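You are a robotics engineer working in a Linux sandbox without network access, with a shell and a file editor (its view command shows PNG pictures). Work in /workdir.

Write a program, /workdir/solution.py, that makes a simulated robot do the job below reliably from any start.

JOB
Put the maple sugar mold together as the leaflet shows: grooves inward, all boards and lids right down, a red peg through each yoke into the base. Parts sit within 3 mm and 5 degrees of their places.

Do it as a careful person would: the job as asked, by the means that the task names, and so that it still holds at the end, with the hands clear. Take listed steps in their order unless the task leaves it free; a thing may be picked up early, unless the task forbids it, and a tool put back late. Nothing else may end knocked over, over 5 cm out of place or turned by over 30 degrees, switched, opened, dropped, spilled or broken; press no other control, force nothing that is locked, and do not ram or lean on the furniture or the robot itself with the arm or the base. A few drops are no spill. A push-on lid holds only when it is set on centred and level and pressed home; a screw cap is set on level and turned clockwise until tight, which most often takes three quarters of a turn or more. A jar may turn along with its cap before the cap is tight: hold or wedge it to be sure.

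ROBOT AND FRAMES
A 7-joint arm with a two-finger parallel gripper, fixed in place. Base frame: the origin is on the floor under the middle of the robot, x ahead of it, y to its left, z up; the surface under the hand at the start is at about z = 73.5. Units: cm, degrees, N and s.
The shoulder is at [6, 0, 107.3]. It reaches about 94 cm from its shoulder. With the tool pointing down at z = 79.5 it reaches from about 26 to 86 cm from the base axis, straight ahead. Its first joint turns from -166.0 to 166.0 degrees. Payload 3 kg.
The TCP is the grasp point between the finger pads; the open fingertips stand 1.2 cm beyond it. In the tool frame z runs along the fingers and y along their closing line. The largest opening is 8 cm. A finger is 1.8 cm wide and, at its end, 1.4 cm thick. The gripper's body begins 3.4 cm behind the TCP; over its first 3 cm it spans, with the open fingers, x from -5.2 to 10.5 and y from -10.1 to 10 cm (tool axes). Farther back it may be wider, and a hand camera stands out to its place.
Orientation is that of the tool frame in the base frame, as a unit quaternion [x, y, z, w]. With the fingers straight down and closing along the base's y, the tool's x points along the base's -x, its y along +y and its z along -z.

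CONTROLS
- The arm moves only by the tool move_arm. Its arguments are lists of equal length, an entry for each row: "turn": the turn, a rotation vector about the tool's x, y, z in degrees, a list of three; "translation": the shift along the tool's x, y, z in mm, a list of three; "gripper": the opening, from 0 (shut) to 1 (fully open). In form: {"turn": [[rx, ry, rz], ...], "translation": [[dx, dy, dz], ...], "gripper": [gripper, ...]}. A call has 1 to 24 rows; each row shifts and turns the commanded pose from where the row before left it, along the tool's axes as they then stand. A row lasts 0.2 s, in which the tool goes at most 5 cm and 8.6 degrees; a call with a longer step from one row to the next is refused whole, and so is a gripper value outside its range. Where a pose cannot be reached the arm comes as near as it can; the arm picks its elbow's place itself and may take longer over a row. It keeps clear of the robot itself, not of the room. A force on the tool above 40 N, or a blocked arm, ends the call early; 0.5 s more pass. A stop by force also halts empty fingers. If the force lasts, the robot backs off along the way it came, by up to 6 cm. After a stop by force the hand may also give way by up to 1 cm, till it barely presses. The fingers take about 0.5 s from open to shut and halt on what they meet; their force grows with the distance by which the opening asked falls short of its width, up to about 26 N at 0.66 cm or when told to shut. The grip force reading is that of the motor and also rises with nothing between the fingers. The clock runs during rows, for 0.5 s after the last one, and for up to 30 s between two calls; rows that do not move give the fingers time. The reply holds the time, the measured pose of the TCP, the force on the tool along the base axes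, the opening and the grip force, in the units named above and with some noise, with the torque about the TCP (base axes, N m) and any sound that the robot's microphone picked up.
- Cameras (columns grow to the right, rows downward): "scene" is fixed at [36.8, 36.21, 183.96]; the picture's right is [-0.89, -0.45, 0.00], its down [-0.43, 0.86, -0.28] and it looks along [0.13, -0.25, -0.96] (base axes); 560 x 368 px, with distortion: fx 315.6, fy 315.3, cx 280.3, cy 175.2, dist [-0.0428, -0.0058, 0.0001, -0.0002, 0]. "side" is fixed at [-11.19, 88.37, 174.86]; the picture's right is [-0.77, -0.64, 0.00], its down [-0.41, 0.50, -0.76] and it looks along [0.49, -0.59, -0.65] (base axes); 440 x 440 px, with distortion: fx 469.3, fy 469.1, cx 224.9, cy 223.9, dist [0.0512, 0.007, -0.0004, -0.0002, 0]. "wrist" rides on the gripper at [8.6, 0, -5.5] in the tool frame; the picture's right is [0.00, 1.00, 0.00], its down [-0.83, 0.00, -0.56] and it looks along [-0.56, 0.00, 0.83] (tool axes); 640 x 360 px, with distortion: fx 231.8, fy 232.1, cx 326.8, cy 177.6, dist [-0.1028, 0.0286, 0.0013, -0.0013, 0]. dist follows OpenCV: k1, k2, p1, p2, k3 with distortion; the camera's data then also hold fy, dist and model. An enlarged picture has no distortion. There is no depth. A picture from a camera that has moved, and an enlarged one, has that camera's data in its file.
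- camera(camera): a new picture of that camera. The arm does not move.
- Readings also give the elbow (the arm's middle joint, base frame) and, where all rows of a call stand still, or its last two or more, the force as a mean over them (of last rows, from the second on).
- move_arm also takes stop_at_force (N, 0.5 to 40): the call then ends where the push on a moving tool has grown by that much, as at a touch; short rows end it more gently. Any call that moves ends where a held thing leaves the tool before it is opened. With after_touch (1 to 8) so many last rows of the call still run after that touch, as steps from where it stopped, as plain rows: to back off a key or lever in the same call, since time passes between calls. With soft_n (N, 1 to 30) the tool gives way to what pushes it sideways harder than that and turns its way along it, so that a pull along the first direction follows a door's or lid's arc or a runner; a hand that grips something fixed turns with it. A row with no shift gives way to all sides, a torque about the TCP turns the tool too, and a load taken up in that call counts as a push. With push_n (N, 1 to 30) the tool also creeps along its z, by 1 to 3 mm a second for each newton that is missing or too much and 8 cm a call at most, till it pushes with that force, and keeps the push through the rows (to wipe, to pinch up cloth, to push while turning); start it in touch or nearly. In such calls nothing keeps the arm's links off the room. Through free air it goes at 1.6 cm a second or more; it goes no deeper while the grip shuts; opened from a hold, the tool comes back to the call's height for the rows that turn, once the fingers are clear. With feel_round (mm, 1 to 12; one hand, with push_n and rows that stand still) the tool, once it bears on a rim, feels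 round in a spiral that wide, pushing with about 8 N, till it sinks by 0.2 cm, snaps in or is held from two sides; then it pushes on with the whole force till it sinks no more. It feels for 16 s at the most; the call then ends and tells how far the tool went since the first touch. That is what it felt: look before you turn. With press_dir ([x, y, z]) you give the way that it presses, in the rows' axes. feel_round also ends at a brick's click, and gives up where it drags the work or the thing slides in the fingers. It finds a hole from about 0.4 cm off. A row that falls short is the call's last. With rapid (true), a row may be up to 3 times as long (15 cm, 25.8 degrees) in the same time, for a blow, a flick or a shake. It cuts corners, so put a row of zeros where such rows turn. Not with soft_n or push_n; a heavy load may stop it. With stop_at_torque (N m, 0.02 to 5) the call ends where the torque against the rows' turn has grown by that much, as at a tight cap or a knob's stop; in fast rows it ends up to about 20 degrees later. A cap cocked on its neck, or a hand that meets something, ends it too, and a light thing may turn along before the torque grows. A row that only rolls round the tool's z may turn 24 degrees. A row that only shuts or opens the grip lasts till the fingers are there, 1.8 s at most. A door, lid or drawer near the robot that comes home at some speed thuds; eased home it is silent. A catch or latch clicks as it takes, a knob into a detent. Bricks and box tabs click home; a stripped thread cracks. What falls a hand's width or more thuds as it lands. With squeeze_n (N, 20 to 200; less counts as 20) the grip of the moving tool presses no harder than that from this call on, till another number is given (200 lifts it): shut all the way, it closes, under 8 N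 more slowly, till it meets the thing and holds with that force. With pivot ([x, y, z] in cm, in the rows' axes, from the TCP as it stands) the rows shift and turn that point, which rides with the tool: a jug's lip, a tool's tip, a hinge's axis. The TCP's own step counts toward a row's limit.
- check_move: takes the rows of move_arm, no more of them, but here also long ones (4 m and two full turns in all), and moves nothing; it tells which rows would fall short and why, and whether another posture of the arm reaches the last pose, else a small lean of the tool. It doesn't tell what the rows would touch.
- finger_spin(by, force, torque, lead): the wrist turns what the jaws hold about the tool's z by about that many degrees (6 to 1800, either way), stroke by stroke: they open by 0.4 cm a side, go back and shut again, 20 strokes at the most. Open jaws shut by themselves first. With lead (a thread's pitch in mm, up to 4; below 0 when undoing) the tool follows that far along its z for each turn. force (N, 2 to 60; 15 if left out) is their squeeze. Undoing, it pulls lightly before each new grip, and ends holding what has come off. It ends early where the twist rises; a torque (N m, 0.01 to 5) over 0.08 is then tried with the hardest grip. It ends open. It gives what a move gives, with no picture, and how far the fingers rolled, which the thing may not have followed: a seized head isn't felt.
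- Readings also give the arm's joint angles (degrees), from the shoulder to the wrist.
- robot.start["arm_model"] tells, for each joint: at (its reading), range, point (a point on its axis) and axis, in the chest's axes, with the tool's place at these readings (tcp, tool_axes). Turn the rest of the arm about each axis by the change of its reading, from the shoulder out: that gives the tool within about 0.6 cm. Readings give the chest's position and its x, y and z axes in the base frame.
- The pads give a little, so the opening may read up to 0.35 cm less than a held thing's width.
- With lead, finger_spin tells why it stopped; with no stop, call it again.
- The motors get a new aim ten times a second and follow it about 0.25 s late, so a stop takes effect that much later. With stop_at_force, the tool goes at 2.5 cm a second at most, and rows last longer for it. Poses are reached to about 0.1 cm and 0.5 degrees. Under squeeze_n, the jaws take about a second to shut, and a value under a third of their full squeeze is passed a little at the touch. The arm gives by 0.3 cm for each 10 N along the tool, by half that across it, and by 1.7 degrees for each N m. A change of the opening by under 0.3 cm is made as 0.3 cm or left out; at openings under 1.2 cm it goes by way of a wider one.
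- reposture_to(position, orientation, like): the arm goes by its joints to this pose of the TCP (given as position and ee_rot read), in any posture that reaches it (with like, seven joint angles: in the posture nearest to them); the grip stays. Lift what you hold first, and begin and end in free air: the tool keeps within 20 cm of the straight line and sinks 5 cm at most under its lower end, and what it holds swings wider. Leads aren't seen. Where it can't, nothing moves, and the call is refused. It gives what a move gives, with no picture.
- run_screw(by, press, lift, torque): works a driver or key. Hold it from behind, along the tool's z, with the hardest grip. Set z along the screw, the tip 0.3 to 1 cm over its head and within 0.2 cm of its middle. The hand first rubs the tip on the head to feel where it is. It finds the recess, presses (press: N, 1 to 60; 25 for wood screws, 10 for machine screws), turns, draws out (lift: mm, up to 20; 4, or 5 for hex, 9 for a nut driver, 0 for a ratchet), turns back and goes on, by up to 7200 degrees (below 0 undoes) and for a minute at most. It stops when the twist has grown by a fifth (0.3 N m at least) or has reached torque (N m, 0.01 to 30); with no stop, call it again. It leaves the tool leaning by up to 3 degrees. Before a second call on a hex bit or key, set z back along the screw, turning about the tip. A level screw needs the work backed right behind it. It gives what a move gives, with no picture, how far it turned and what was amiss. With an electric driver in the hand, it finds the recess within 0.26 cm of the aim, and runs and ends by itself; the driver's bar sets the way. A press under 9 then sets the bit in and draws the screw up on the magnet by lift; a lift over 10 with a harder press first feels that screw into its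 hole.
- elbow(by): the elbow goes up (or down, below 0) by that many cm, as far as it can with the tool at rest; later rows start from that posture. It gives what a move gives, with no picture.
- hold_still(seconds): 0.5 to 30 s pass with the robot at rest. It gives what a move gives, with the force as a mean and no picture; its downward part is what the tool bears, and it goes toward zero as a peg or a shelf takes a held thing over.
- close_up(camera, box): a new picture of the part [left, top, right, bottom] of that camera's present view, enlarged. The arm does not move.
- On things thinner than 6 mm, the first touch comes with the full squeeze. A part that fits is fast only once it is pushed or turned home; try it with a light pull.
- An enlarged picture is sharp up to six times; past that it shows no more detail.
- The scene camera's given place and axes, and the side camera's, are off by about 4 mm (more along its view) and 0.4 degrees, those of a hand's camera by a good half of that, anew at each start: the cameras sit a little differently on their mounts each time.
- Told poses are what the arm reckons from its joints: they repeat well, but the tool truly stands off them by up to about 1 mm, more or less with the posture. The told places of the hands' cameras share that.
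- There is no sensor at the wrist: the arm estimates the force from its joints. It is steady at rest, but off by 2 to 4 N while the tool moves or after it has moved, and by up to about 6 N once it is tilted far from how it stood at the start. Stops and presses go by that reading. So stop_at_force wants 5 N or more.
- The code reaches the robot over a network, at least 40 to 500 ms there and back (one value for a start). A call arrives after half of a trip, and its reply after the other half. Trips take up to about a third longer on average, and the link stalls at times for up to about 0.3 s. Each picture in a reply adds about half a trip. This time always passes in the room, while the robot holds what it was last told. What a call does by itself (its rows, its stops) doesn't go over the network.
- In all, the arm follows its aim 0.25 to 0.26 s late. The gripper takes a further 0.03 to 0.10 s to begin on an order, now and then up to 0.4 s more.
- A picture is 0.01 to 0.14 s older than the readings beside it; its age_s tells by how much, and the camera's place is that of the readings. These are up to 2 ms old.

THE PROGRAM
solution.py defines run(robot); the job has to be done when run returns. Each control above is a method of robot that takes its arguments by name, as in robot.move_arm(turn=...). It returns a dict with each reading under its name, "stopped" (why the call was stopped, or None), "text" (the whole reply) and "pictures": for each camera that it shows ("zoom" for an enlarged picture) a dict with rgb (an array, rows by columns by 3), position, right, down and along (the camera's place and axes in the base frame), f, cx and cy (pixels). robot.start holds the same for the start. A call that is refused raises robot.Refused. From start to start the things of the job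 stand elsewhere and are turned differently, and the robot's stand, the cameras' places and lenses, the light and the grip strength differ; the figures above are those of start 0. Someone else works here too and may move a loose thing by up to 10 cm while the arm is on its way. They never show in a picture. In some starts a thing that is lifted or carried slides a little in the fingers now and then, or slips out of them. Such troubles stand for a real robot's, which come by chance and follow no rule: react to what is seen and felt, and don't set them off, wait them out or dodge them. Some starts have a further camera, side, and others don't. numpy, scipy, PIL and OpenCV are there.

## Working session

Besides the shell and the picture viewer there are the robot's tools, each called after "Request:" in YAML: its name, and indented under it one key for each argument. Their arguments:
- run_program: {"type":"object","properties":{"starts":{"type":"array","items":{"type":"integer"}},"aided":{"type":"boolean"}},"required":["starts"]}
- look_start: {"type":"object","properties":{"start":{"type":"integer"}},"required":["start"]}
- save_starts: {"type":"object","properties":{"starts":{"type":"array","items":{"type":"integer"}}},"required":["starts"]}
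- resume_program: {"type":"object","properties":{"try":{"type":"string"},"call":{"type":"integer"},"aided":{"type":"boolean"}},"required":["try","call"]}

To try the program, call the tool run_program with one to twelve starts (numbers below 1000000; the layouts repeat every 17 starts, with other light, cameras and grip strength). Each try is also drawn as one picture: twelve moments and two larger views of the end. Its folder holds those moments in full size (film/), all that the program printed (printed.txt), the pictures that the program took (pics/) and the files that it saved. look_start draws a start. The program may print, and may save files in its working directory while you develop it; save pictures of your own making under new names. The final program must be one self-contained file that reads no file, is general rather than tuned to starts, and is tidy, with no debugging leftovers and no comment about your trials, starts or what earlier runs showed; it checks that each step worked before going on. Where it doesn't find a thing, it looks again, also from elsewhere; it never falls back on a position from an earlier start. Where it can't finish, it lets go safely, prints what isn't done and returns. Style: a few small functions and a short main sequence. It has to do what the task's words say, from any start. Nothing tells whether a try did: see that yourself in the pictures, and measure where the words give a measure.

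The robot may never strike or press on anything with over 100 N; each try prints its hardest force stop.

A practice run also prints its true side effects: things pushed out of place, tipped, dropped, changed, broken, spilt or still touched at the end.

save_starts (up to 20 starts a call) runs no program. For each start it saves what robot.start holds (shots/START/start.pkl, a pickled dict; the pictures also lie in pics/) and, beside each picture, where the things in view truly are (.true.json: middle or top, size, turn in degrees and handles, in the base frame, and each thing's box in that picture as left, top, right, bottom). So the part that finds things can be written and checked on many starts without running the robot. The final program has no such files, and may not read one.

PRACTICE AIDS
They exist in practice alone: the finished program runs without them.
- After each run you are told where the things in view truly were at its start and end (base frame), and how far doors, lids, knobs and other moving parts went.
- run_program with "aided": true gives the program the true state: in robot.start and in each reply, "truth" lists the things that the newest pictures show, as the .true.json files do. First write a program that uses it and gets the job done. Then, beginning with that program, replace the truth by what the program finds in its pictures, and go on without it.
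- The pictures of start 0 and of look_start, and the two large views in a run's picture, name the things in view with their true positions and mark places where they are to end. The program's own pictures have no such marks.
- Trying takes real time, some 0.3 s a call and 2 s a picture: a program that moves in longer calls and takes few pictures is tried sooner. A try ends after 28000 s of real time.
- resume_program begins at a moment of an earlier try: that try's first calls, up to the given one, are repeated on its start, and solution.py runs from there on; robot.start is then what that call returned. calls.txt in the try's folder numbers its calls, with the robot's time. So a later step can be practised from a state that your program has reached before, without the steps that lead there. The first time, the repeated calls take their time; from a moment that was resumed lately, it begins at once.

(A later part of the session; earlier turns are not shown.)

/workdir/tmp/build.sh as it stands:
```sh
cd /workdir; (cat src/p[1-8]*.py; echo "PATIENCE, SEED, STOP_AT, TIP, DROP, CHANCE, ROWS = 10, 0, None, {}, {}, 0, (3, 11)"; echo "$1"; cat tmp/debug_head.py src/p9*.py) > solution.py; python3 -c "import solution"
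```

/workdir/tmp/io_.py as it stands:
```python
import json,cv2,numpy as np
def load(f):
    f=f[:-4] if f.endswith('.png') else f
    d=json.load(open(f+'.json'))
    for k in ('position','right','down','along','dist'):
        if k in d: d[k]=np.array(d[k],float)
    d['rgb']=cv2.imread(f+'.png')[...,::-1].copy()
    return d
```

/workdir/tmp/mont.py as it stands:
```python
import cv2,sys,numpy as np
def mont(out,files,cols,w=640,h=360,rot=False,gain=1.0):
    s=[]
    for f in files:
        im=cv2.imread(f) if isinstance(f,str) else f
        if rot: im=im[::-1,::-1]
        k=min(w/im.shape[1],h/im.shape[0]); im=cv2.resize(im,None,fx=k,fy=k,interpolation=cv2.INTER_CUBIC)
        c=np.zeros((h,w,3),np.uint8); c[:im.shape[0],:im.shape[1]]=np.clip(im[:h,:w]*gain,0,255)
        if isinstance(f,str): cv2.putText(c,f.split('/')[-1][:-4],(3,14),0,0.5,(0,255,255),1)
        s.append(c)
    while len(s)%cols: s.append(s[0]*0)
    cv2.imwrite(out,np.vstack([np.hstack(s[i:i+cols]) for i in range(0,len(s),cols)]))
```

```bash
cd /workdir; sed -n 1,300p src/p8_job*
```

```text
# ---------------------------------------------------------------- choosing grips

# Pairs of faces by which a part can be turned over: the axis across them, their distance and a point between them.
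PINCHES = {
    SIDE: [(2, 5.6, (x, -0.1, 2.8)) for x in (0, 2.6, -2.6, 7.8, -7.8)]
    + [(1, 1.3, (x, 0, z)) for x in (0, 7.8, -7.8) for z in (0.9, 4.7)],
    CROSS: [(0, 5.6, (0, 0, z)) for z in (0.7, 2.4, 4.1)] + [(2, 4.8, (x, 0, 2.4)) for x in (-2.1, 0, 2.1)]
    + [(1, 0.8, (x, 0, z)) for x in (-2, 0, 2) for z in (0.8, 2.4, 4)],
    YOKE: [(2, 1.4, (x, 0, 2.5)) for x in (0, 2.2, -2.2)] + [(2, 3.2, (x, 0, 1.6)) for x in (-4.4, 4.4)]
    + [(1, 1.6, (x, 0, 2.5)) for x in (0, 2, -2, 4.2, -4.2)],
    PEG: [(1, 1.8, (0, 0, 7.5)), (1, 0.8, (0, 0, 4))],
    LID: [(0, 6.2, (0, y, 1.15)) for y in (-1.8, 0, 1.8)] + [(1, 5, (x, 0, 1.15)) for x in (-2.4, 0, 2.4)]
    + [(axis, 1.8, (0, 0, 3)) for axis in (0, 1)]}


@functools.cache
def grips(kind):
    """Ways to hold a part for setting it in, cheapest first.

    Each is a cost, the tool's pose in the part's frame, and the roll that the fingers give the part as they close.
    """
    offsets = {SIDE: (0, 2.6, 5.2, 7.8, 10.4), YOKE: (0, 2, 3.5)}.get(kind, (0,))
    rolls = {SIDE: (0, 3, 6), YOKE: (0, 5, 10)}.get(kind, (0,))
    leans = (0, 8, 15, 22, 30, 38) + (45, 52, 60) * (kind is PEG)
    offsets, rolls, leans = (sorted({*values, *(-v for v in values)}) for values in (offsets, rolls, leans))
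    found = []
    for x, spin, lean in itertools.product(offsets, range(0, 360, 30 if kind in (LID, PEG) else 180), leans):
        grip = shift(x, 0, kind.grip_z + 0.01 * abs(lean) * (kind in (YOKE, LID))) @ turn(z=spin) @ DOWN @ turn(y=lean)
        if not collides([(BODY, grip)], [(kind.shape, STILL)], 0.1):
            found += [(abs(x) / 5 + (roll / 8) ** 2 + (lean / 20) ** 2 + 0.3 * (spin % 90 > 0), grip, turn(x=roll))
                      for roll in rolls]
    return sorted(found, key=lambda option: option[0])


@functools.cache
def turning_grips(kind):
    """Ways to hold a part for turning it over: the width held and the tool's pose in the part's frame."""
    axes = (turn(z=-90), STILL, turn(x=90))
    found = [(width, shift(*point) @ axes[axis] @ half @ turn(y=angle) @ shift(z=-depth))
             for axis, width, point in PINCHES[kind] for half in HALF_TURN
             for angle in np.arange(0, 360, 7.5) for depth in (0, 0.7)]
    return [(width, grip) for width, grip in found
            if not collides(hand_at(grip, width + 0.6), [(kind.shape, STILL)], 0.2)]


@functools.cache
def stances(kind):
    """The ways a part can be set down, each with the number of turns that it is then away from upright.

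    From those that are tilted it topples onto a face.
    """
    def both(x=0, y=0):
        return [turn(x, y), turn(-x, -y)]

    by_turns = {PEG: [[], both(y=90) + both(y=120)], LID: [[STILL] + both(x=42) + both(y=38), both(x=90) + both(y=90)]}
    by_turns = by_turns.get(kind, [[STILL] + [DOWN] * (kind is CROSS), both(y=90), both(x=90)])
    return [(left, resting(kind.shape, rotation)) for left, some in enumerate(by_turns) for rotation in some]


def off_table(tool, opening):
    """The tool, raised as far as its fingertips need to clear the table."""
    return raised(tool, np.clip(TABLE + 0.2 - lowest(hand_at(tool, opening)[1:]), 0, 1.25))


def has_room(tool, opening, others, margin):
    hand = hand_at(tool, opening)
    return lowest(hand[:1]) > TABLE + 0.6 and lowest(hand) > TABLE + 0.15 and not collides(hand, others, margin)


def opening_for(tool, width, others):
    """How wide the fingers can be opened to take a part with the tool here; 0 if they cannot get at it."""
    for opening in np.minimum(width + np.array([2.4, 1.3]), 8) if reachable(tool) else ():
        taking = off_table(tool, opening)
        if has_room(taking, opening, others, 0.3) and has_room(backed(taking, 6), opening, others, 0.3):
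            return opening
    return 0


def ways_in(scene, kind, grip, seats, others):
    """Cost, seat and turn of each way to set in a part that is held with this grip."""
    for seat, same in itertools.product(seats, kind.same):
        tool = scene.base.pose @ BASE.seats[seat][1] @ same @ grip
        if reachable(tool) and has_room(raised(tool, 0.8), kind.width + 1, others, 0.2):
            yield strain(tool) + 1e-3 * RANDOM.random(), seat, same


def best_pick(scene, parts, seats):
    """The least cost of getting one of these parts into a seat, and the arguments of the pick that has it."""
    kind, least, best = BASE.seats[seats[0]][0], np.inf, None
    for (cost, grip, roll), part in itertools.product(grips(kind), parts):
        if cost > least:
            break
        tool, others = part.pose @ roll @ grip, scene.solids(part)
        cost += strain(tool)
        if cost < least and (opening := opening_for(tool, kind.width, others)):
            held = inv(part.pose @ roll) @ off_table(tool, opening)
            cost += min((way[0] for way in ways_in(scene, kind, held, seats, others)), default=np.inf)
            if cost < least:
                least, best = cost, (part, grip, roll, kind.width, opening)
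    return least, best


def free_poses(scene, part, stance, grip, width):
    """Poses on the bare table in which the part can be set down with this grip, the best first."""
    grid, room = scene.room()
    appeal = np.minimum(room, 9) - abs(norm(grid[..., :2], axis=-1) - 60) / 8
    peaks = (appeal == ndimage.maximum_filter(appeal, 5)) & (room > 2.5)
    others = scene.solids(part)
    for place in grid[peaks][np.argsort(-appeal[peaks])][:12]:
        poses = [shift(*place) @ turn(z=yaw) @ stance for yaw in range(0, 360, 20)]
        for pose in sorted(poses, key=lambda p: strain(p @ grip) + abs(posture(p @ grip)[2]) / 60):
            footprint = apply(pose, part.kind.shape.corners)[:, :2] - grid[0, 0, :2]
            if lookup(room, footprint[:, ::-1]).min() > 1.2 and opening_for(pose @ grip, width, others) \
                    and not collides([(part.kind.shape, pose)], others, 1.5):
                yield pose


def turning_options(part):
    """Cost, turns left, grip, width, hold and stance of each way to set a part down anew."""
    for spin, (width, grip) in itertools.product(PEG.same[:6] if part.kind is PEG else [STILL], turning_grips(part.kind)):
        tool = part.pose @ spin @ grip
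        if tool[2, 2] < -0.3 and abs(tool[2, 1]) < 0.7 and reachable(tool):
            held = inv(part.pose) @ off_table(tool, width + 1.3)
            cost = strain(tool) + 0.3 * RANDOM.random() + abs(held[0, 3]) / 5 + (tool[2, 1] / 0.3) ** 2
            for left, stance in stances(part.kind):
                down = raised(stance, TABLE) @ inv(spin) @ held
                if down[2, 2] < -0.3 and abs(down[2, 1]) < 0.1 and has_room(down, width + 1.3, [], 0):
                    yield cost + 10 * left + 8.4 * (1 + down[2, 2]), left, spin @ grip, width, held, stance @ inv(spin)


def possible_turns(scene, parts):
    """The turning options for which the fingers can get at the part, cheapest first, each with part and opening."""
    options = [(*option, part) for part in parts for option in turning_options(part)]
    for option in sorted(options, key=lambda option: option[0]):
        _, _, grip, width, _, _, part = option
        if opening := opening_for(part.pose @ grip, width, scene.solids(part)):
            yield *option, opening


def effort(scene, part, pose, seats):
    """About what it would cost to get the part into a seat if it lay in this pose."""
    actual, part.pose = part.pose, righted(part.kind, pose)
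    cost = best_pick(scene, [part], seats)[0]
    if cost == np.inf:
        cost = 10 + next(possible_turns(scene, [part]), [60])[0]
    part.pose = actual
    return cost


def best_turn(scene, parts, seats, most):
    """The arguments of a pick, and the pose to set the part down in, that leave it at most so many turns from upright."""
    tried = []
    for _, left, grip, width, held, stance, part, opening in possible_turns(scene, parts):
        if left <= most and tried.count(left) < 6:
            tried.append(left)
            poses = list(itertools.islice(free_poses(scene, part, stance, held, width), 0, 36, 2))
            costs = [strain(pose @ held) + effort(scene, part, toppled(part.kind.shape, pose), seats) + 0.03 * rank
                     for rank, pose in enumerate(poses)]
            if min(costs, default=60) < 60:
                return (part, grip, STILL, width, opening), poses[np.argmin(costs)]
    return None


def best_drag(scene, part, seats):
    """The pose of the shut fingers on top of a part, and the way to pull it to where it can be got at."""
    shape, others = part.kind.shape, scene.solids(part)
    grid, room = scene.room()
    spot = np.r_[part.middle[:2], 0]
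    ray = spot + np.outer(np.arange(TABLE, TABLE + 30, 0.05), UP)
    top = ray[shape.holds(apply(inv(part.pose), ray), 0.5)][-1] - 0.5 * UP
    tools = [posed(top + 1.3 * UP, spin, 0, -lean) for lean in (0, 15, 30) for spin in (0, 45, 90, 135)]
    drags = []
    for distance, angle in itertools.product((4, 8), range(0, 360, 30)):
        ways = [turn(z=angle)[:3, 0] * d for d in np.linspace(1, distance, 4)]
        pose = shift(*ways[-1]) @ part.pose
        tool = next((t for t in tools if all(reachable(shift(*way) @ t) and not collides(hand_at(shift(*way) @ t, 0), others, 0.3)
                                             for way in [0 * UP] + ways)), None)
        if tool is not None and not collides([(shape, shift(*way + 0.2 * UP) @ part.pose) for way in ways], others, -0.1):
            free = lookup(room, (apply(pose, shape.middle) - grid[0, 0])[1::-1])
            cost = effort(scene, part, pose, seats) + abs(norm(pose[:2, 3]) - 60) / 4 - min(free, 6) + 2 * RANDOM.random()
            drags.append((cost, tool, ways[-1]))
    return min(drags, key=lambda drag: drag[0])[1:] if drags else None


# ---------------------------------------------------------------- the job

class Job:
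    def __init__(self, robot):
        self.arm, self.scene, self.surveys = Arm(robot), Scene(), 0
        camera = robot.start["pictures"]["scene"]
        eye, sight = np.array(camera["position"]), np.array(camera["along"])
        self.ahead = azimuth(eye + sight * (TABLE - eye[2]) / sight[2])

    def go(self, goal):
        self.arm.travel(goal, self.scene.solids())

    def look_at(self, points, spin, lean=0):
        """A close view of these points, with the hand at this spin and leaning outward as far as it must."""
        place = (points.min(0) + points.max(0)) / 2
        for distance, outward in itertools.product((23, 30, 37), (0, 15, 30, 45)):
            tool = posed(place, spin, 0, -outward) @ turn(y=lean) @ shift(*distance * np.array([0.3, 0, -0.95]) - MOUNT[:3, 3])
            solids = self.arm.solids(tool)
            if reachable(tool) and lowest(solids) > TABLE + 3 and not collides(solids, self.scene.solids(), 2):
                self.go(tool)
                return [self.arm.look(points)]
        return []

    def look_at_mold(self, *spins_and_leans):
        base = self.scene.base
        broadside = np.clip(wrap(heading(base.pose[:, 1]) - azimuth(base.middle) + 45, 180) - 45, -75, -15)
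        corners = apply(base.pose, base.whole.corners)
        return [view for spin, lean in spins_and_leans for view in self.look_at(corners, broadside + spin, lean)]

    def survey(self):
        """Views of the whole table, from other places each time."""
        swing, radius = ((0, 58), (-12, 52), (12, 62))[self.surveys % 3]
        middle = self.ahead + swing * (1 if self.scene.base in self.scene.things else 3)
        self.surveys += 1
        if not self.arm.load:
            self.arm.gripper = 1.0
        views = []
        for angle in np.array([-45, -15, 15, 45]) * (1 if azimuth(self.arm.pose[:, 3]) < middle else -1):
            self.go(posed(apply(turn(z=middle + angle), (radius, 0, 4.7)) + SHOULDER, 0, 0, 18))
            views.append(self.arm.look())
        return views

    def calibrate(self):
        """Find how the wrist camera sits, from several views of the base."""
        base = self.scene.base
        fits = [Fit([view], BASE.shape, base.pose, [0.4, 0.4, 0.3, 0.4, 0.4, 1], self.scene.solids(base))
                for view in self.look_at_mold((0, 0), (0, -18), (90, 0), (180, 0), (180, 15))]
        for f in fits: LOG('calib', f.support, f.moved)
        if len(fits) < 4 or any(fit.support < 0.5 or norm(fit.moved[:3]) > 1 for fit in fits):
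            raise Trouble("the base is not where it was")
        self.arm.mount = calibrated_mount(fits)
        LOG('mount', six_of(inv(MOUNT) @ self.arm.mount))

    def inspect(self):
        """Look at the mold from both sides; a part that does not sit right counts as lost."""
        scene, views = self.scene, self.look_at_mold((0, -6), (180, -6))
        SNAP('inspect', scene, views)
        if not scene.confirm(scene.base, views, LOOSE):
            raise Trouble("the base is not where it was")
        for seat in sorted(scene.base.parts, reverse=True):
            if not scene.sits_right(seat, views):
                del scene.base.parts[seat]

    def seek(self, kind, mishap):
        """Find a lost part: look from close by at its likeliest places and where it was lost. True if it is found."""
        scene, checked = self.scene, []
        seats = [scene.base.pose @ BASE.seats[seat][1] for seat in scene.open_seats()]
        guesses = [(merit - norm(pose[:2, 3] - mishap) / 150, 6, pose) for merit, pose in scene.fallen(kind, scene.views, seats)]
        guesses.append((0.4, 12, shift(*mishap, TABLE) @ resting(kind.shape, STILL)))
        for m, spread, pose in sorted(guesses, key=lambda guess: -guess[0]):
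            place = apply(pose, kind.shape.middle)
            if len(checked) < 4 and all(norm(place - other) > 4 for other in checked):
                checked.append(place)
                around = np.r_[apply(pose, kind.shape.corners), place + spread * np.diag([1, 1, 0]), place - spread * np.diag([1, 1, 0])]
                views = [view for spin in (0, 90, 180) for view in self.look_at(around, spin)]
                merit, pose = scene.fallen(kind, views, [pose])[0] if views else (0, STILL)
                LOG('seek', kind.name, m, place, merit, six_of(pose)); SNAP('seek', scene, views, kind); [DRAW(v, kind.shape, pose, scene.solids()) for v in views]
                if merit > 0.45:
                    scene.adopt(kind, pose)
                    return True
        return False

    def take_stock(self):
        """Find out afresh where everything is and what is done."""
        arm, scene, mishap = self.arm, self.scene, self.arm.pose[:2, 3]
        views = self.survey()
        scene.update(views, arm.load)
        if scene.base not in scene.things:
            raise Trouble("the base is not in sight")
        self.ahead = azimuth(scene.base.middle)
        if arm.mount is MOUNT:
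            self.calibrate()
            for view in views:
                view.camera = view.tool @ arm.mount
            scene.update(views, arm.load)
        if scene.base.parts:
            self.inspect()
        while scene.open_seats() and not arm.load:
            kind = BASE.seats[scene.open_seats()[0]][0]
            if not scene.lacks(kind, None) or not self.seek(kind, mishap):
                break

    def pick(self, part, grip, roll, width, opening):
        arm, scene, kind = self.arm, self.scene, part.kind
        LOG('=== pick', kind.name, six_of(part.pose), 'grip', six_of(grip @ DOWN), six_of(roll)[3], width, opening, np.array(posture(part.pose @ roll @ grip)), arm.reply['clock'])
        arm.gripper = opening / 8
        self.go(backed(off_table(part.pose @ roll @ grip, opening), 7))
        sigma = LOOSE * (1, 1, 1, 1, 1, kind is not PEG) + 1e-3 if part.upright else SEATED * 1.5
        if not scene.confirm(part, [arm.look(part.corners)], sigma):
            raise Trouble(f"the {kind.name} is not where it was")
        aim = levelled(kind, part.pose) @ roll
        goal = off_table(aim @ grip, opening)
        arm.move(backed(goal, 3))
        if arm.move(goal, 0.5, stop_at_force=8):
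            arm.settle(goal, np.zeros((1, 3)), 0.06)
```

```bash
cd /workdir; sed -n 300,560p src/p8_job*; cat src/p9*; cat tmp/t21.py tmp/lg.sh tmp/ed.py
```

```text
            arm.settle(goal, np.zeros((1, 3)), 0.06)
        elif norm((arm.pose - goal)[:3, 3]) > 0.5:
            raise Trouble(f"the hand met something on its way to the {kind.name}")
        arm.set_opening(0)
        LOG('grip', arm.opening, arm.reply['finger_force'], arm.reply['wrist_force'])
        if abs(arm.opening - width + 0.05) > 0.25:
            arm.set_opening(opening)
            raise Trouble(f"the grip on the {kind.name} failed")
        slip = six_of(inv(arm.pose) @ aim @ grip) * (1, 0, 1, 0, 1, kind is LID and part.upright)
        arm.load = Thing(kind, step(slip) @ inv(grip))
        rack = next((thing for thing in scene.things if part in thing.parts.values()), None)
        scene.remove(part)
        if rack and rack.kind is SIDE_RACK:
            self.draw_in(rack)
        way = (aim[:3, 2] if part.upright else UP) * (4.5 if kind is PEG else 2)
        arm.move(shift(*way) @ arm.pose, 0.5)
        INJECT(self)

    def draw_in(self, rack):
        """With one side board gripped in the rack, pull the rack in until the other one is within reach too."""
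        for board in rack.parts.values():
            inward = board.pose[:3, 1] * np.sign(board.pose[:3, 1] @ (SHOULDER - board.middle))
            for distance in np.arange(0, 4.3, 0.7):
                pull = shift(*inward * distance)
                if any(reachable(pull @ board.pose @ roll @ grip) for cost, grip, roll in grips(SIDE) if cost < 2.2):
                    break
            if distance:
                LOG('drag', distance)
                if not self.arm.move(pull @ self.arm.pose, 0.3, stop_at_force=15):
                    raise Trouble("the rack does not slide")
                self.arm.move(shift(*-0.05 * inward) @ self.arm.pose)
                rack.move_to(pull @ rack.pose)

    def measure_hold(self):
        """Find where the part sits in the fingers. Gives how far it has slid, or None if it is not seen there."""
        load, before = self.arm.load, self.arm.load.pose
        view = self.arm.look(apply(self.arm.pose, load.corners))
        view.hand, twist = view.hand[:-1], 3 if load.kind is LID else 0.3

        def fitted(x, z, pitch, wide):
            return Fit([view], load.kind.shape, view.tool @ shift(x, 0, z) @ turn(y=pitch) @ before,
                       [0.3 * wide, 0.03, 0.45 * wide, 0.4, 3 * wide, twist], pivot=view.tool)

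        fit = fitted(0, 0, 0, 1)
        LOG('hold', fit.support, fit.count, fit.moved, self.arm.opening); DRAW(view, load.kind.shape, fit.pose, [])
        if fit.support > 0.55:
            load.pose = inv(view.tool) @ fit.steadied([0.05, 0.03, 0.04, 0.3, 0.3, 0.15 + twist / 6])
        else:
            slides = itertools.product((0, -1.3, 1.3, -2.6, 2.6), (0, 0.9), (0, -15, 15, -30, 30))
            fit = max([fit] + [fitted(*slide, 2) for slide in slides], key=lambda f: f.support * min(f.count, 60))
            LOG('wide hold', fit.support, fit.count, six_of(inv(view.tool) @ fit.pose @ inv(before))); DRAW(view, load.kind.shape, fit.pose, [])
            if fit.support < 0.45:
                return None
            load.pose = inv(view.tool) @ fit.pose
        return apart(load.kind.shape, before, load.pose)

    def let_go(self, spread):
        """Open the fingers, draw back, and give the part where it now is."""
        arm, part = self.arm, self.arm.load
        arm.load, part.pose = None, arm.pose @ part.pose
        arm.set_opening(arm.opening + spread)
        arm.move(backed(arm.pose, 6), 1)
        return part

    def set_down(self, pose):
        """Stand or lay the held part on the table in this pose. False if it has slid too far in the fingers for that."""
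        arm = self.arm
        LOG('=== set down', six_of(pose), np.array(posture(pose @ inv(arm.load.pose))))
        self.go(raised(pose, 5) @ inv(arm.load.pose))
        if self.measure_hold() and not opening_for(pose @ inv(arm.load.pose), arm.opening, self.scene.solids()):
            return False
        arm.settle(raised(pose, 1.5) @ inv(arm.load.pose), apply(arm.load.pose, arm.load.kind.shape.corners[[0, 7]]), 0.1)
        arm.move(raised(arm.pose, -1.9), 0.2, stop_at_force=6)
        LOG('down', six_of(inv(pose) @ arm.pose @ arm.load.pose), arm.reply['wrist_force'], arm.reply['joint angles'])
        part = self.let_go(1.3)
        self.scene.things.append(Thing(part.kind, righted(part.kind, toppled(part.kind.shape, pose))))
        return True

    def put_aside(self):
        """Set the held part down somewhere: as near to upright as it goes, else leaning."""
        load = self.arm.load
        for lean in (None, 55, -55, 30, -30, 0):
            level = [stance for _, stance in stances(load.kind)]
            for stance in level if lean is None else [resting(load.kind.shape, DOWN @ turn(y=lean) @ load.pose)]:
                pose = next(free_poses(self.scene, load, stance, inv(load.pose), self.arm.opening), None)
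                if pose is not None and self.set_down(pose):
                    return

    def measure_mold(self, kind):
        """Find where the base is, and how the parts that form the seat for this kind stand on it."""
        scene, base = self.scene, self.scene.base
        view = self.arm.look(apply(base.pose, base.whole.corners))
        if not scene.confirm(base, [view], NUDGED):
            raise Trouble("the base is not where it was")
        plays = {SIDE: [0.07, 0.06, 0.02, 0.7, 0.05, 0.15], CROSS: [0.06, 0.06, 0.02, 0.5, 0.2, 0.8],
                 YOKE: [0.1, 0.1, 0.03, 0.3, 0.3, 1]}
        for seat, part in base.parts.items():
            if part.kind in {SIDE: (), CROSS: (SIDE,), YOKE: (SIDE,), PEG: (YOKE,), LID: (SIDE, CROSS)}[kind]:
                fit = Fit([view], part.kind.shape, base.pose @ BASE.seats[seat][1], plays[part.kind], scene.solids(part))
                if fit.support > 0.5:
                    part.pose = fit.pose
                    LOG('  part', seat, fit.support, fit.count, fit.moved)

    def seat_pose(self, seat):
        """The seat's pose, following the parts that form it."""
        base, (kind, nominal) = self.scene.base, BASE.seats[seat]
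        x = nominal[0, 3]

        def follow(index, y, z):
            return apply(inv(base.pose) @ base.parts[index].pose @ inv(BASE.seats[index][1]), (x, y, z))

        middle, angle = (x, 0), 0
        if kind is PEG:
            middle = follow(seat - 2, 0, 7.8)
        elif kind is not SIDE:
            right, left = follow(0, -2.9, 7.2), follow(1, 2.9, 7.2)
            middle, angle = (right + left) / 2, heading(left - right) - 90
        if kind is LID:
            middle[0], angle = (follow(seat - 9, 0, 7.2) + follow(seat - 8, 0, 7.2))[0] / 2, angle / 2
        return base.pose @ shift(*middle[:2]) @ turn(z=angle) @ shift(-x) @ nominal

    def lead_in(self, target, marks, end):
        """Dip the thin end of a side board into its slot, bring it to the outer corner, and lower the rest."""
        arm = self.arm

        def tool(along, across, height, pitch):
            tip = target @ shift(end * (14 + along), across, height)
            return tip @ turn(y=end * pitch) @ shift(-end * 14) @ inv(arm.load.pose)

        arm.move(tool(-0.45, 0.2, 1.6, 13))
        arm.settle(tool(-0.45, 0.2, 1.0, 13), marks, 0.08)
        arm.move(raised(arm.pose, -0.7), 0.1, stop_at_force=6)
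        for along, pitch in ((-0.3, 13), (-0.1, 6), (0.08, 2.8), (0.08, 0)):
            if not arm.stopped:
                arm.move(tool(along, -0.1, 0.25, pitch), 0.3, stop_at_force=8)
                LOG('slid', (apply(inv(target) @ arm.pose, marks) * 10).round(1).tolist(), arm.reply['wrist_force'])

    def lower_into(self, target, seat, end):
        """Lower the held part into its seat. True if it went right down."""
        arm, load, kind = self.arm, self.arm.load, self.arm.load.kind
        marks = apply(load.pose, np.outer((1, -1), (*kind.foot, 0)))
        above = raised(target, kind.entry + 0.15) @ inv(load.pose)
        if kind is SIDE:
            self.lead_in(target, marks, end)
        else:
            arm.move(raised(above, 0.6))
            arm.settle(above, marks, 0.035)
            arm.move(raised(arm.pose, -1.2 if kind is PEG else -0.5), 0.1, stop_at_force=6)
        LOG('enter', (apply(inv(target) @ arm.pose, marks) * 10).round(1).tolist(), arm.reply['wrist_force'])
        if kind is PEG and not arm.stopped:
            hole = (self.scene.base.pose @ BASE.seats[seat][1])[:3, 3]
            over_hole = shift(*hole - target[:3, 3] + 1.3 * UP) @ target @ inv(load.pose)
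            if arm.move(over_hole, 0.3, stop_at_force=7):
                arm.settle(over_hole, marks, 0.05)
        last = 0.5 if kind is YOKE else -0.45
        if not arm.stopped:
            arm.move(raised(arm.pose, last - (arm.pose @ load.pose - target)[2, 3]), 0.2, stop_at_force=7)
        gap = (apply(arm.pose, marks)[:, 2] - target[2, 3]).mean()
        LOG('gap', gap, (apply(inv(target) @ arm.pose, marks) * 10).round(1).tolist(), arm.reply['wrist_force'], arm.reply['wrist_torque'])
        if gap < (0.72 if kind is YOKE else 0.33):
            return True
        arm.move(raised(arm.pose, above[2, 3] + 0.6 - arm.pose[2, 3]), 0.5)
        return False

    def release(self, seat):
        """Let go of a part in its seat and see that it stays there."""
        arm, base, held = self.arm, self.scene.base, Thing(self.arm.load.kind, self.arm.load.pose)
        base.parts[seat] = Thing(held.kind, self.seat_pose(seat))
        self.let_go(1.0)
        views = [arm.look(apply(base.pose, base.whole.corners))]
        if not self.scene.confirm(base, views, NUDGED) or not self.scene.sits_right(seat, views):
            arm.set_opening(0)
            if abs(arm.opening - held.kind.width) < 0.3:
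                arm.load = held
                del base.parts[seat]
            raise Trouble(f"the {held.kind.name} does not sit right")

    def insert(self, seats):
        """Set the held part into one of these seats."""
        arm, scene, kind = self.arm, self.scene, self.arm.load.kind
        for attempt in range(5 if kind is BASE.seats[seats[0]][0] else 0):
            ways = list(ways_in(scene, kind, inv(arm.load.pose), seats, scene.solids()))
            if not ways:
                break
            _, seat, same = min(ways)
            LOG('=== insert', seat, arm.reply['clock'])
            lookout = raised(scene.base.pose @ BASE.seats[seat][1], kind.entry + 2.5) @ same @ inv(arm.load.pose)
            self.go(raised(lookout, 8.5) @ shift(5) if kind is SIDE else lookout)
            slid = self.measure_hold()
            if slid is None or slid > 1.5:
                continue
            self.measure_mold(kind)
            end = (-1) ** attempt * (1 if inv(arm.load.pose)[0, 3] > 0 else -1)
            for hop in range(2):
                jitter = shift(*RANDOM.normal(size=2) * (0.06 if kind is PEG else 0.03) * (attempt + hop))
                if self.lower_into(self.seat_pose(seat) @ same @ jitter, seat, end):
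                    return self.release(seat)
        self.put_aside()
        raise Trouble(f"the {kind.name} does not go in")

    def drag(self, part, tool, way):
        """Press the shut fingers lightly on a part and pull it along."""
        arm = self.arm
        LOG('=== drag', part.kind.name, six_of(part.pose), way, np.array(posture(tool)))
        arm.gripper = 0.0
        self.go(raised(tool, 2.5))
        if not arm.move(raised(tool, -1.2), 0.2, stop_at_force=6):
            LOG('touch', (arm.pose - tool)[2, 3], arm.reply['wrist_force'])
            arm.move(raised(arm.pose, -0.15))
            LOG('press', (arm.pose - tool)[2, 3], arm.reply['wrist_force'])
            arm.move(shift(*way) @ arm.pose, 0.5, stop_at_force=15)
            LOG('dragged', (arm.pose - tool)[:3, 3], arm.reply['wrist_force'])
        arm.move(raised(arm.pose, 4))

    def fetch(self, seats):
        """Pick up a part for one of these seats; one that has fallen may have to be turned or pulled clear first."""
        scene, kind = self.scene, BASE.seats[seats[0]][0]
        spare = scene.spare(kind)
        for parts in ([part for part in spare if not part.upright], spare):
            cost, pick = best_pick(scene, parts, seats)
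            awkward = [part for part in parts if cost > 4 and not (pick and part.upright)]
            if turning := best_turn(scene, awkward, seats, 0 if pick else 2):
                self.pick(*turning[0])
                return self.set_down(turning[1]) or self.put_aside()
            if pick:
                return self.pick(*pick)
        for part in spare:
            if drag := best_drag(scene, part, seats):
                self.drag(part, *drag)
                raise Trouble(f"the {kind.name} had to be pulled clear")
        raise Trouble(f"no {kind.name} can be got at")

    def assemble(self):
        for _ in range(2 * len(BASE.seats) + 8):
            if seats := self.scene.open_seats():
                (self.insert if self.arm.load else self.fetch)(seats)

    def back_off(self):
        if self.arm.pose[2, 3] < TRAVEL_LEVEL + 5:
            self.arm.move(raised(self.arm.pose, 5) if self.arm.load else backed(self.arm.pose, 5), 1)

    def leave(self):
        """Set down what is held and take the hand up and away."""
        self.back_off()
        if self.arm.load:
            self.put_aside()
        self.go(posed(SHOULDER + (50, 0, 5), 0, 0, 0))



def run(robot):
    robot = WRAP(robot)
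    job = Job(robot)
    try:
        for _ in range(PATIENCE):
            try:
                job.back_off()
                job.take_stock()
                if not job.scene.open_seats():
                    break
                job.assemble()
            except (Trouble, robot.Refused) as trouble:
                LOG('TROUBLE', trouble, job.arm.reply['clock']); print(int(job.arm.reply['clock']), len(job.scene.base.parts), trouble)
            except Enough:
                break
        job.leave()
        print('done', len(job.scene.base.parts), job.arm.reply['clock'])
    finally:
        FLUSH()
from snap import *
run=sys.argv[1]; S=snaps(run); rng=np.random.default_rng(int(sys.argv[2]))
def desc(g): return np.array(posture(g)).round().astype(int).tolist()
cases=[(SIDE,turn(x=90)),(SIDE,turn(x=-90)),(CROSS,turn(x=90)),(YOKE,turn(x=90)),(YOKE,turn(x=180)),(PEG,turn(y=-94)),(PEG,turn(x=180)),(LID,turn(x=131)),(LID,turn(y=139)),(LID,turn(x=180)),(LID,turn(x=90))]
for kind,rot in cases:
    sc,V=unpack(S[1]); room=sc.room(); sc.room=lambda:room
    for seat,(k,_) in enumerate(BASE.seats):
        if PARTS.index(k)<PARTS.index(kind): sc.remove(sc.spare(k)[0]); sc.base.parts[seat]=Thing(k,sc.base.pose@BASE.seats[seat][1])
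    old=sc.spare(kind)[0]; sc.remove(old)
    for _ in range(500):
        pose=shift(*old.middle[:2]+rng.normal(size=2)*5,TABLE)@turn(z=rng.uniform(0,360))@resting(kind.shape,rot)
        if not collides([(kind.shape,pose)],sc.solids(),0.1): break
    part=Thing(kind,righted(kind,pose)); sc.things.append(part); o=[]; t0=time.time(); seats=sc.open_seats()
    for it in range(6):
        c,p=best_pick(sc,[part],seats)
        t=best_turn(sc,[part] if c>4 and not (p and part.upright) else [],seats,0 if p else 2)
        if t:
            (_,g,_,w,op),new=t; o.append((w,desc(part.pose@g),desc(new@g),new[2,:3].round(1).tolist())); part.pose=righted(kind,toppled(kind.shape,new))
        elif p: o.append(('PICK',round(c,1),desc(part.pose@p[2]@p[1]),round(np.degrees(np.arccos(-p[1][2,2]))))); break
        elif d:=best_drag(sc,part,seats): part.pose=shift(*d[1])@part.pose; o.append(('drag',d[1].round().tolist()[:2]))
        else: o.append('NONE'); break
    print(kind.name,pose[2,:3].round(1),round(norm(pose[:2,3])),*o,f'{time.time()-t0:.0f}s',flush=True)
#!/bin/bash
# usage: lg.sh RUNSUFFIX [grep -v pattern]
d=$(ls -d /workdir/runs/*$1 | tail -1); grep -v "${2:-^settle\|^confirm\|^  part}" $d/log.txt | cut -c1-190
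def sub(p,a,b,n=1):
    p='/workdir/src/'+p; s=open(p).read(); assert s.count(a)>=1,(p,a); assert n==0 or s.count(a)==n,(p,a,s.count(a)); open(p,'w').write(s.replace(a,b))
def between(p,a,b,new):
    p='/workdir/src/'+p; s=open(p).read(); i=s.index(a); j=s.index(b,i+1) if b else len(s); open(p,'w').write(s[:i]+new+s[j:])
```

```bash
cd /workdir/tmp; bash build.sh; wc -l ../solution.py; ls ../runs | tail -5; cat snap.py
```

```text
1543 ../solution.py
014_start8
015_start2
015_start7
015_start8
015_start9
import glob,sys,pickle,time,json
exec(''.join(open(f).read() for f in sorted(glob.glob('/workdir/src/p[1-8]*.py')))+open('/workdir/tmp/debug_head.py').read())
from mont import mont
from io_ import load
KINDS={k.name:k for k in (*PARTS,BASE,*FIXTURES)}
def rundir(s): return sorted(glob.glob('/workdir/runs/*'+s))[-1]
def snaps(s): return pickle.load(open(rundir(s)+'/snaps.pkl','rb'))
def mkview(rgb,tool,cam,f,c,opening):
    t=tool@MOUNT
    w=View(dict(rgb=rgb,f=f,cx=c[0],cy=c[1],right=t[:3,0],down=t[:3,1],along=t[:3,2],position=t[:3,3]),inv(tool)@cam)
    w.hand=hand_at(tool,opening); return w
def unpack(sn):
    views=[mkview(cv2.imdecode(v[0],1),*v[1:]) for v in sn['views']]
    sc=Scene(); sc.absent=[]; sc.tint=sn['tint']; sc.views=views
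    for name,pose,parts in sn['things']:
        t=Thing(KINDS[name],pose,parts)
        for s,p in parts.items(): t.parts[s].pose=p
        sc.things.append(t)
        if t.kind is BASE: sc.base=t
    return sc,views
def run_mount(d): return MOUNT@step(np.array(open(d+'/log.txt').read().split('mount [')[1].split(']')[0].split(),float))
def draw(view,items,others=(),k=1,gain=1.2):
    im=cv2.resize(np.clip(view.rgb[...,::-1]*float(gain),0,255).astype(np.uint8),None,fx=k,fy=k,interpolation=cv2.INTER_CUBIC)
    for i,(s,p) in enumerate(items):
        P,_=visible_edges(view,s,p,[x for j,x in enumerate(items) if j!=i]+list(others))
        for u in view.pixels(P): cv2.circle(im,tuple(int(x) for x in ((u+.5)*k-.5)*16),6+4*k,(0,255,0) if i%2==0 else (255,255,0),-1,cv2.LINE_AA,4)
    return im
def crop(im,view,pts,k,w=426,h=540):
    c=((view.pixels(pts).mean(0)+.5)*k).astype(int); im=cv2.copyMakeBorder(im,h,h,w,w,0)
    return im[c[1]+h-h//2:c[1]+h+h//2,c[0]+w-w//2:c[0]+w+w//2]
```

Request:
run_program:
  starts: [11,12,13,14]

```text
start 11: the program ran to its end; ended at 1076 s after 601 calls; force stops 0; side effects: none; picture: runs/016_start11/film.png
truly, at the start (base frame, cm): sugar mold base middle [32.5, 39.4, 74.7], turned -144.0 degrees; grooved side board middle [16.4, 74.1, 76.9], turned -18.0 degrees; grooved side board middle [14.7, 68.9, 76.9], turned 162.0 degrees; cross board middle [0.8, 56.1, 76.5], turned -30.0 degrees; cross board middle [4.4, 54.0, 76.5], turned -30.0 degrees; cross board middle [8.0, 51.9, 76.5], turned -30.0 degrees; cross board middle [11.7, 49.8, 76.5], turned -30.0 degrees; cross board middle [15.3, 47.6, 76.5], turned -30.0 degrees; dark yoke middle [43.8, 17.2, 75.1], turned 129.0 degrees; red peg middle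 [56.7, 1.1, 78.4], turned -74.0 degrees; dark yoke middle [48.2, 6.0, 75.1], turned 90.0 degrees; red peg middle [61.5, 2.5, 78.4], turned -74.0 degrees; press lid middle [49.0, 35.9, 75.3], turned -61.0 degrees; press lid middle [55.9, 20.6, 75.3], turned -124.0 degrees; press lid middle [63.2, 30.1, 75.3], turned -73.0 degrees; press lid middle [75.6, 40.7, 75.3], turned -123.0 degrees
truly, at the end (base frame, cm): sugar mold base middle [32.4, 39.4, 74.7], turned -144.0 degrees; grooved side board middle [34.3, 36.8, 77.9], turned -144.0 degrees; grooved side board middle [30.6, 41.9, 77.9], turned 36.0 degrees; cross board middle [23.9, 33.4, 78.3], turned 36.0 degrees; cross board middle [28.2, 36.4, 78.3], turned 36.0 degrees; cross board middle [32.3, 39.4, 78.3], turned 36.0 degrees; cross board middle [40.8, 45.4, 78.3], turned 36.0 degrees; cross board middle [36.7, 42.3, 78.3], turned 35.0 degrees; dark yoke middle [22.3, 32.1, 79.7], turned -144.0 degrees; red peg middle [42.5, 46.5, 79.1], turned 6.0 degrees; dark yoke middle [42.5, 46.5, 79.7], turned -144.0 degrees; red peg middle [22.3, 32.1, 79.1], turned -24.0 degrees; press lid middle [30.3, 37.9, 81.7], turned -145.0 degrees; press lid middle [38.7, 43.8, 81.7], turned -145.0 degrees; press lid middle [34.5, 40.9, 81.7], turned 35.0 degrees; press lid middle [26.1, 34.8, 81.7], turned -144.0 degrees
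582 12 the lid fell out of the fingers
681 13 the lid fell out of the fingers
786 14 the lid had to be pulled clear
848 14 the lid had to be pulled clear
910 14 the lid had to be pulled clear
done 15 1076.4

start 12: the program ran to its end; ended at 720 s after 437 calls; force stops 0; side effects: none; picture: runs/016_start12/film.png
truly, at the start (base frame, cm): sugar mold base middle [57.4, 7.6, 74.7], turned -94.0 degrees; grooved side board middle [70.4, 42.3, 76.9], turned -96.0 degrees; grooved side board middle [65.0, 42.9, 76.9], turned 84.0 degrees; cross board middle [49.4, 48.8, 76.5], turned -66.0 degrees; cross board middle [51.1, 45.0, 76.5], turned -66.0 degrees; cross board middle [52.8, 41.2, 76.5], turned -66.0 degrees; cross board middle [54.5, 37.3, 76.5], turned -66.0 degrees; cross board middle [56.2, 33.5, 76.5], turned -66.0 degrees; dark yoke middle [44.8, -2.1, 75.1], turned -146.0 degrees; red peg middle [47.1, -33.4, 78.4], turned -123.0 degrees; dark yoke middle [48.1, -25.5, 75.1], turned -59.0 degrees; red peg middle [51.3, -36.1, 78.4], turned -123.0 degrees; press lid middle [53.2, -14.4, 75.3], turned -67.0 degrees; press lid middle [60.1, -23.6, 75.3], turned 173.0 degrees; press lid middle [70.4, -9.3, 75.3], turned -91.0 degrees; press lid middle [71.1, -20.4, 75.3], turned -113.0 degrees
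truly, at the end (base frame, cm): sugar mold base middle [57.3, 7.7, 74.7], turned -94.0 degrees; grooved side board middle [60.5, 7.5, 77.9], turned -94.0 degrees; grooved side board middle [54.2, 8.0, 77.9], turned 86.0 degrees; cross board middle [58.1, 18.1, 78.3], turned -95.0 degrees; cross board middle [57.8, 12.8, 78.3], turned -95.0 degrees; cross board middle [57.4, 7.7, 78.3], turned -95.0 degrees; cross board middle [57.0, 2.5, 78.3], turned -95.0 degrees; cross board middle [56.6, -2.7, 78.3], turned -95.0 degrees; dark yoke middle [58.2, 20.0, 79.7], turned 86.0 degrees; red peg middle [58.2, 20.0, 79.1], turned -34.0 degrees; dark yoke middle [56.4, -4.7, 79.7], turned -95.0 degrees; red peg middle [56.4, -4.7, 79.1], turned -64.0 degrees; press lid middle [57.2, 5.0, 81.7], turned -95.0 degrees; press lid middle [57.9, 15.5, 81.7], turned -94.0 degrees; press lid middle [56.9, -0.1, 81.7], turned -95.0 degrees; press lid middle [57.5, 10.3, 81.7], turned -95.0 degrees
done 15 720.2

start 13: the program ran to its end; ended at 1283 s after 672 calls; force stops 0; side effects: none; picture: runs/016_start13/film.png
truly, at the start (base frame, cm): sugar mold base middle [62.5, 6.5, 74.7], turned 24.0 degrees; grooved side board middle [70.9, 42.1, 76.9], turned -87.0 degrees; grooved side board middle [65.5, 41.8, 76.9], turned 93.0 degrees; cross board middle [51.7, 54.1, 76.5], turned -88.0 degrees; cross board middle [51.8, 49.9, 76.5], turned -88.0 degrees; cross board middle [52.0, 45.8, 76.5], turned -88.0 degrees; cross board middle [52.1, 41.6, 76.5], turned -88.0 degrees; cross board middle [52.2, 37.4, 76.5], turned -88.0 degrees; dark yoke middle [51.9, -10.3, 75.1], turned 95.0 degrees; red peg middle [56.9, -26.2, 78.4], turned -91.0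 degrees; dark yoke middle [48.9, -19.1, 75.1], turned -111.0 degrees; red peg middle [61.9, -26.3, 78.4], turned -91.0 degrees; press lid middle [68.1, -9.9, 75.3], turned -100.0 degrees; press lid middle [62.9, -18.6, 75.3], turned 62.0 degrees; press lid middle [76.3, -11.0, 75.3], turned -90.0 degrees; press lid middle [73.2, -23.2, 75.3], turned -81.0 degrees
truly, at the end (base frame, cm): sugar mold base middle [62.3, 6.4, 74.7], turned 24.0 degrees; grooved side board middle [63.6, 3.4, 77.9], turned -156.0 degrees; grooved side board middle [61.0, 9.2, 77.9], turned 24.0 degrees; cross board middle [67.0, 8.5, 78.3], turned -155.0 degrees; cross board middle [62.2, 6.4, 78.3], turned -155.0 degrees; cross board middle [52.8, 2.1, 78.3], turned 24.0 degrees; cross board middle [57.5, 4.3, 78.3], turned 25.0 degrees; cross board middle [71.7, 10.7, 78.3], turned 25.0 degrees; dark yoke middle [50.9, 1.2, 79.7], turned -156.0 degrees; red peg middle [73.6, 11.4, 79.1], turned -35.0 degrees; dark yoke middle [73.5, 11.4, 79.7], turned 24.0 degrees; red peg middle [51.0, 1.2, 79.1], turned -36.0 degrees; press lid middle [59.9, 5.2, 81.7], turned -156.0 degrees; press lid middle [55.1, 3.0, 81.7], turned 24.0 degrees; press lid middle [64.7, 7.3, 81.7], turned 24.0 degrees; press lid middle [69.4, 9.7, 81.7], turned 24.0 degrees
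137 1 the side board fell out of the fingers
467 5 the cross board is not where it was
521 5 the cross board is not where it was
575 5 the cross board is not where it was
628 5 the cross board is not where it was
730 6 the cross board is not where it was
1143 14 the grip on the lid failed
done 15 1283.2

start 14: the program ran to its end; ended at 719 s after 446 calls; force stops 0; side effects: none; picture: runs/016_start14/film.png
truly, at the start (base frame, cm): sugar mold base middle [66.0, 12.5, 74.7], turned -84.0 degrees; grooved side board middle [71.1, 48.7, 76.9], turned -98.0 degrees; grooved side board middle [65.7, 49.4, 76.9], turned 82.0 degrees; cross board middle [54.1, 52.7, 76.5], turned -100.0 degrees; cross board middle [53.3, 48.5, 76.5], turned -100.0 degrees; cross board middle [52.6, 44.4, 76.5], turned -100.0 degrees; cross board middle [51.8, 40.3, 76.5], turned -100.0 degrees; cross board middle [51.1, 36.1, 76.5], turned -100.0 degrees; dark yoke middle [49.5, -0.2, 75.1], turned 0.0 degrees; red peg middle [54.3, -30.5, 78.4], turned -118.0 degrees; dark yoke middle [51.7, -13.3, 75.1], turned -71.0 degrees; red peg middle [58.7, -32.9, 78.4], turned -118.0 degrees; press lid middle [61.9, -9.8, 75.3], turned -75.0 degrees; press lid middle [67.9, -25.2, 75.3], turned -92.0 degrees; press lid middle [72.4, -10.0, 75.3], turned 104.0 degrees; press lid middle [77.1, -20.8, 75.3], turned -80.0 degrees
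truly, at the end (base frame, cm): sugar mold base middle [66.1, 12.4, 74.7], turned -84.0 degrees; grooved side board middle [69.2, 12.6, 77.9], turned -84.0 degrees; grooved side board middle [62.9, 12.0, 77.9], turned 96.0 degrees; cross board middle [67.1, 1.9, 78.3], turned 95.0 degrees; cross board middle [66.6, 7.1, 78.3], turned 95.0 degrees; cross board middle [66.1, 12.3, 78.3], turned 95.0 degrees; cross board middle [65.6, 17.5, 78.3], turned 95.0 degrees; cross board middle [65.1, 22.6, 78.3], turned 95.0 degrees; dark yoke middle [64.8, 24.6, 79.7], turned -84.0 degrees; red peg middle [67.3, 0.0, 79.1], turned -53.0 degrees; dark yoke middle [67.2, -0.1, 79.7], turned -84.0 degrees; red peg middle [64.8, 24.6, 79.1], turned -24.0 degrees; press lid middle [66.0, 14.9, 81.7], turned -84.0 degrees; press lid middle [66.3, 9.7, 81.7], turned -84.0 degrees; press lid middle [65.2, 20.1, 81.7], turned 96.0 degrees; press lid middle [66.7, 4.5, 81.7], turned -85.0 degrees
done 15 718.5
```

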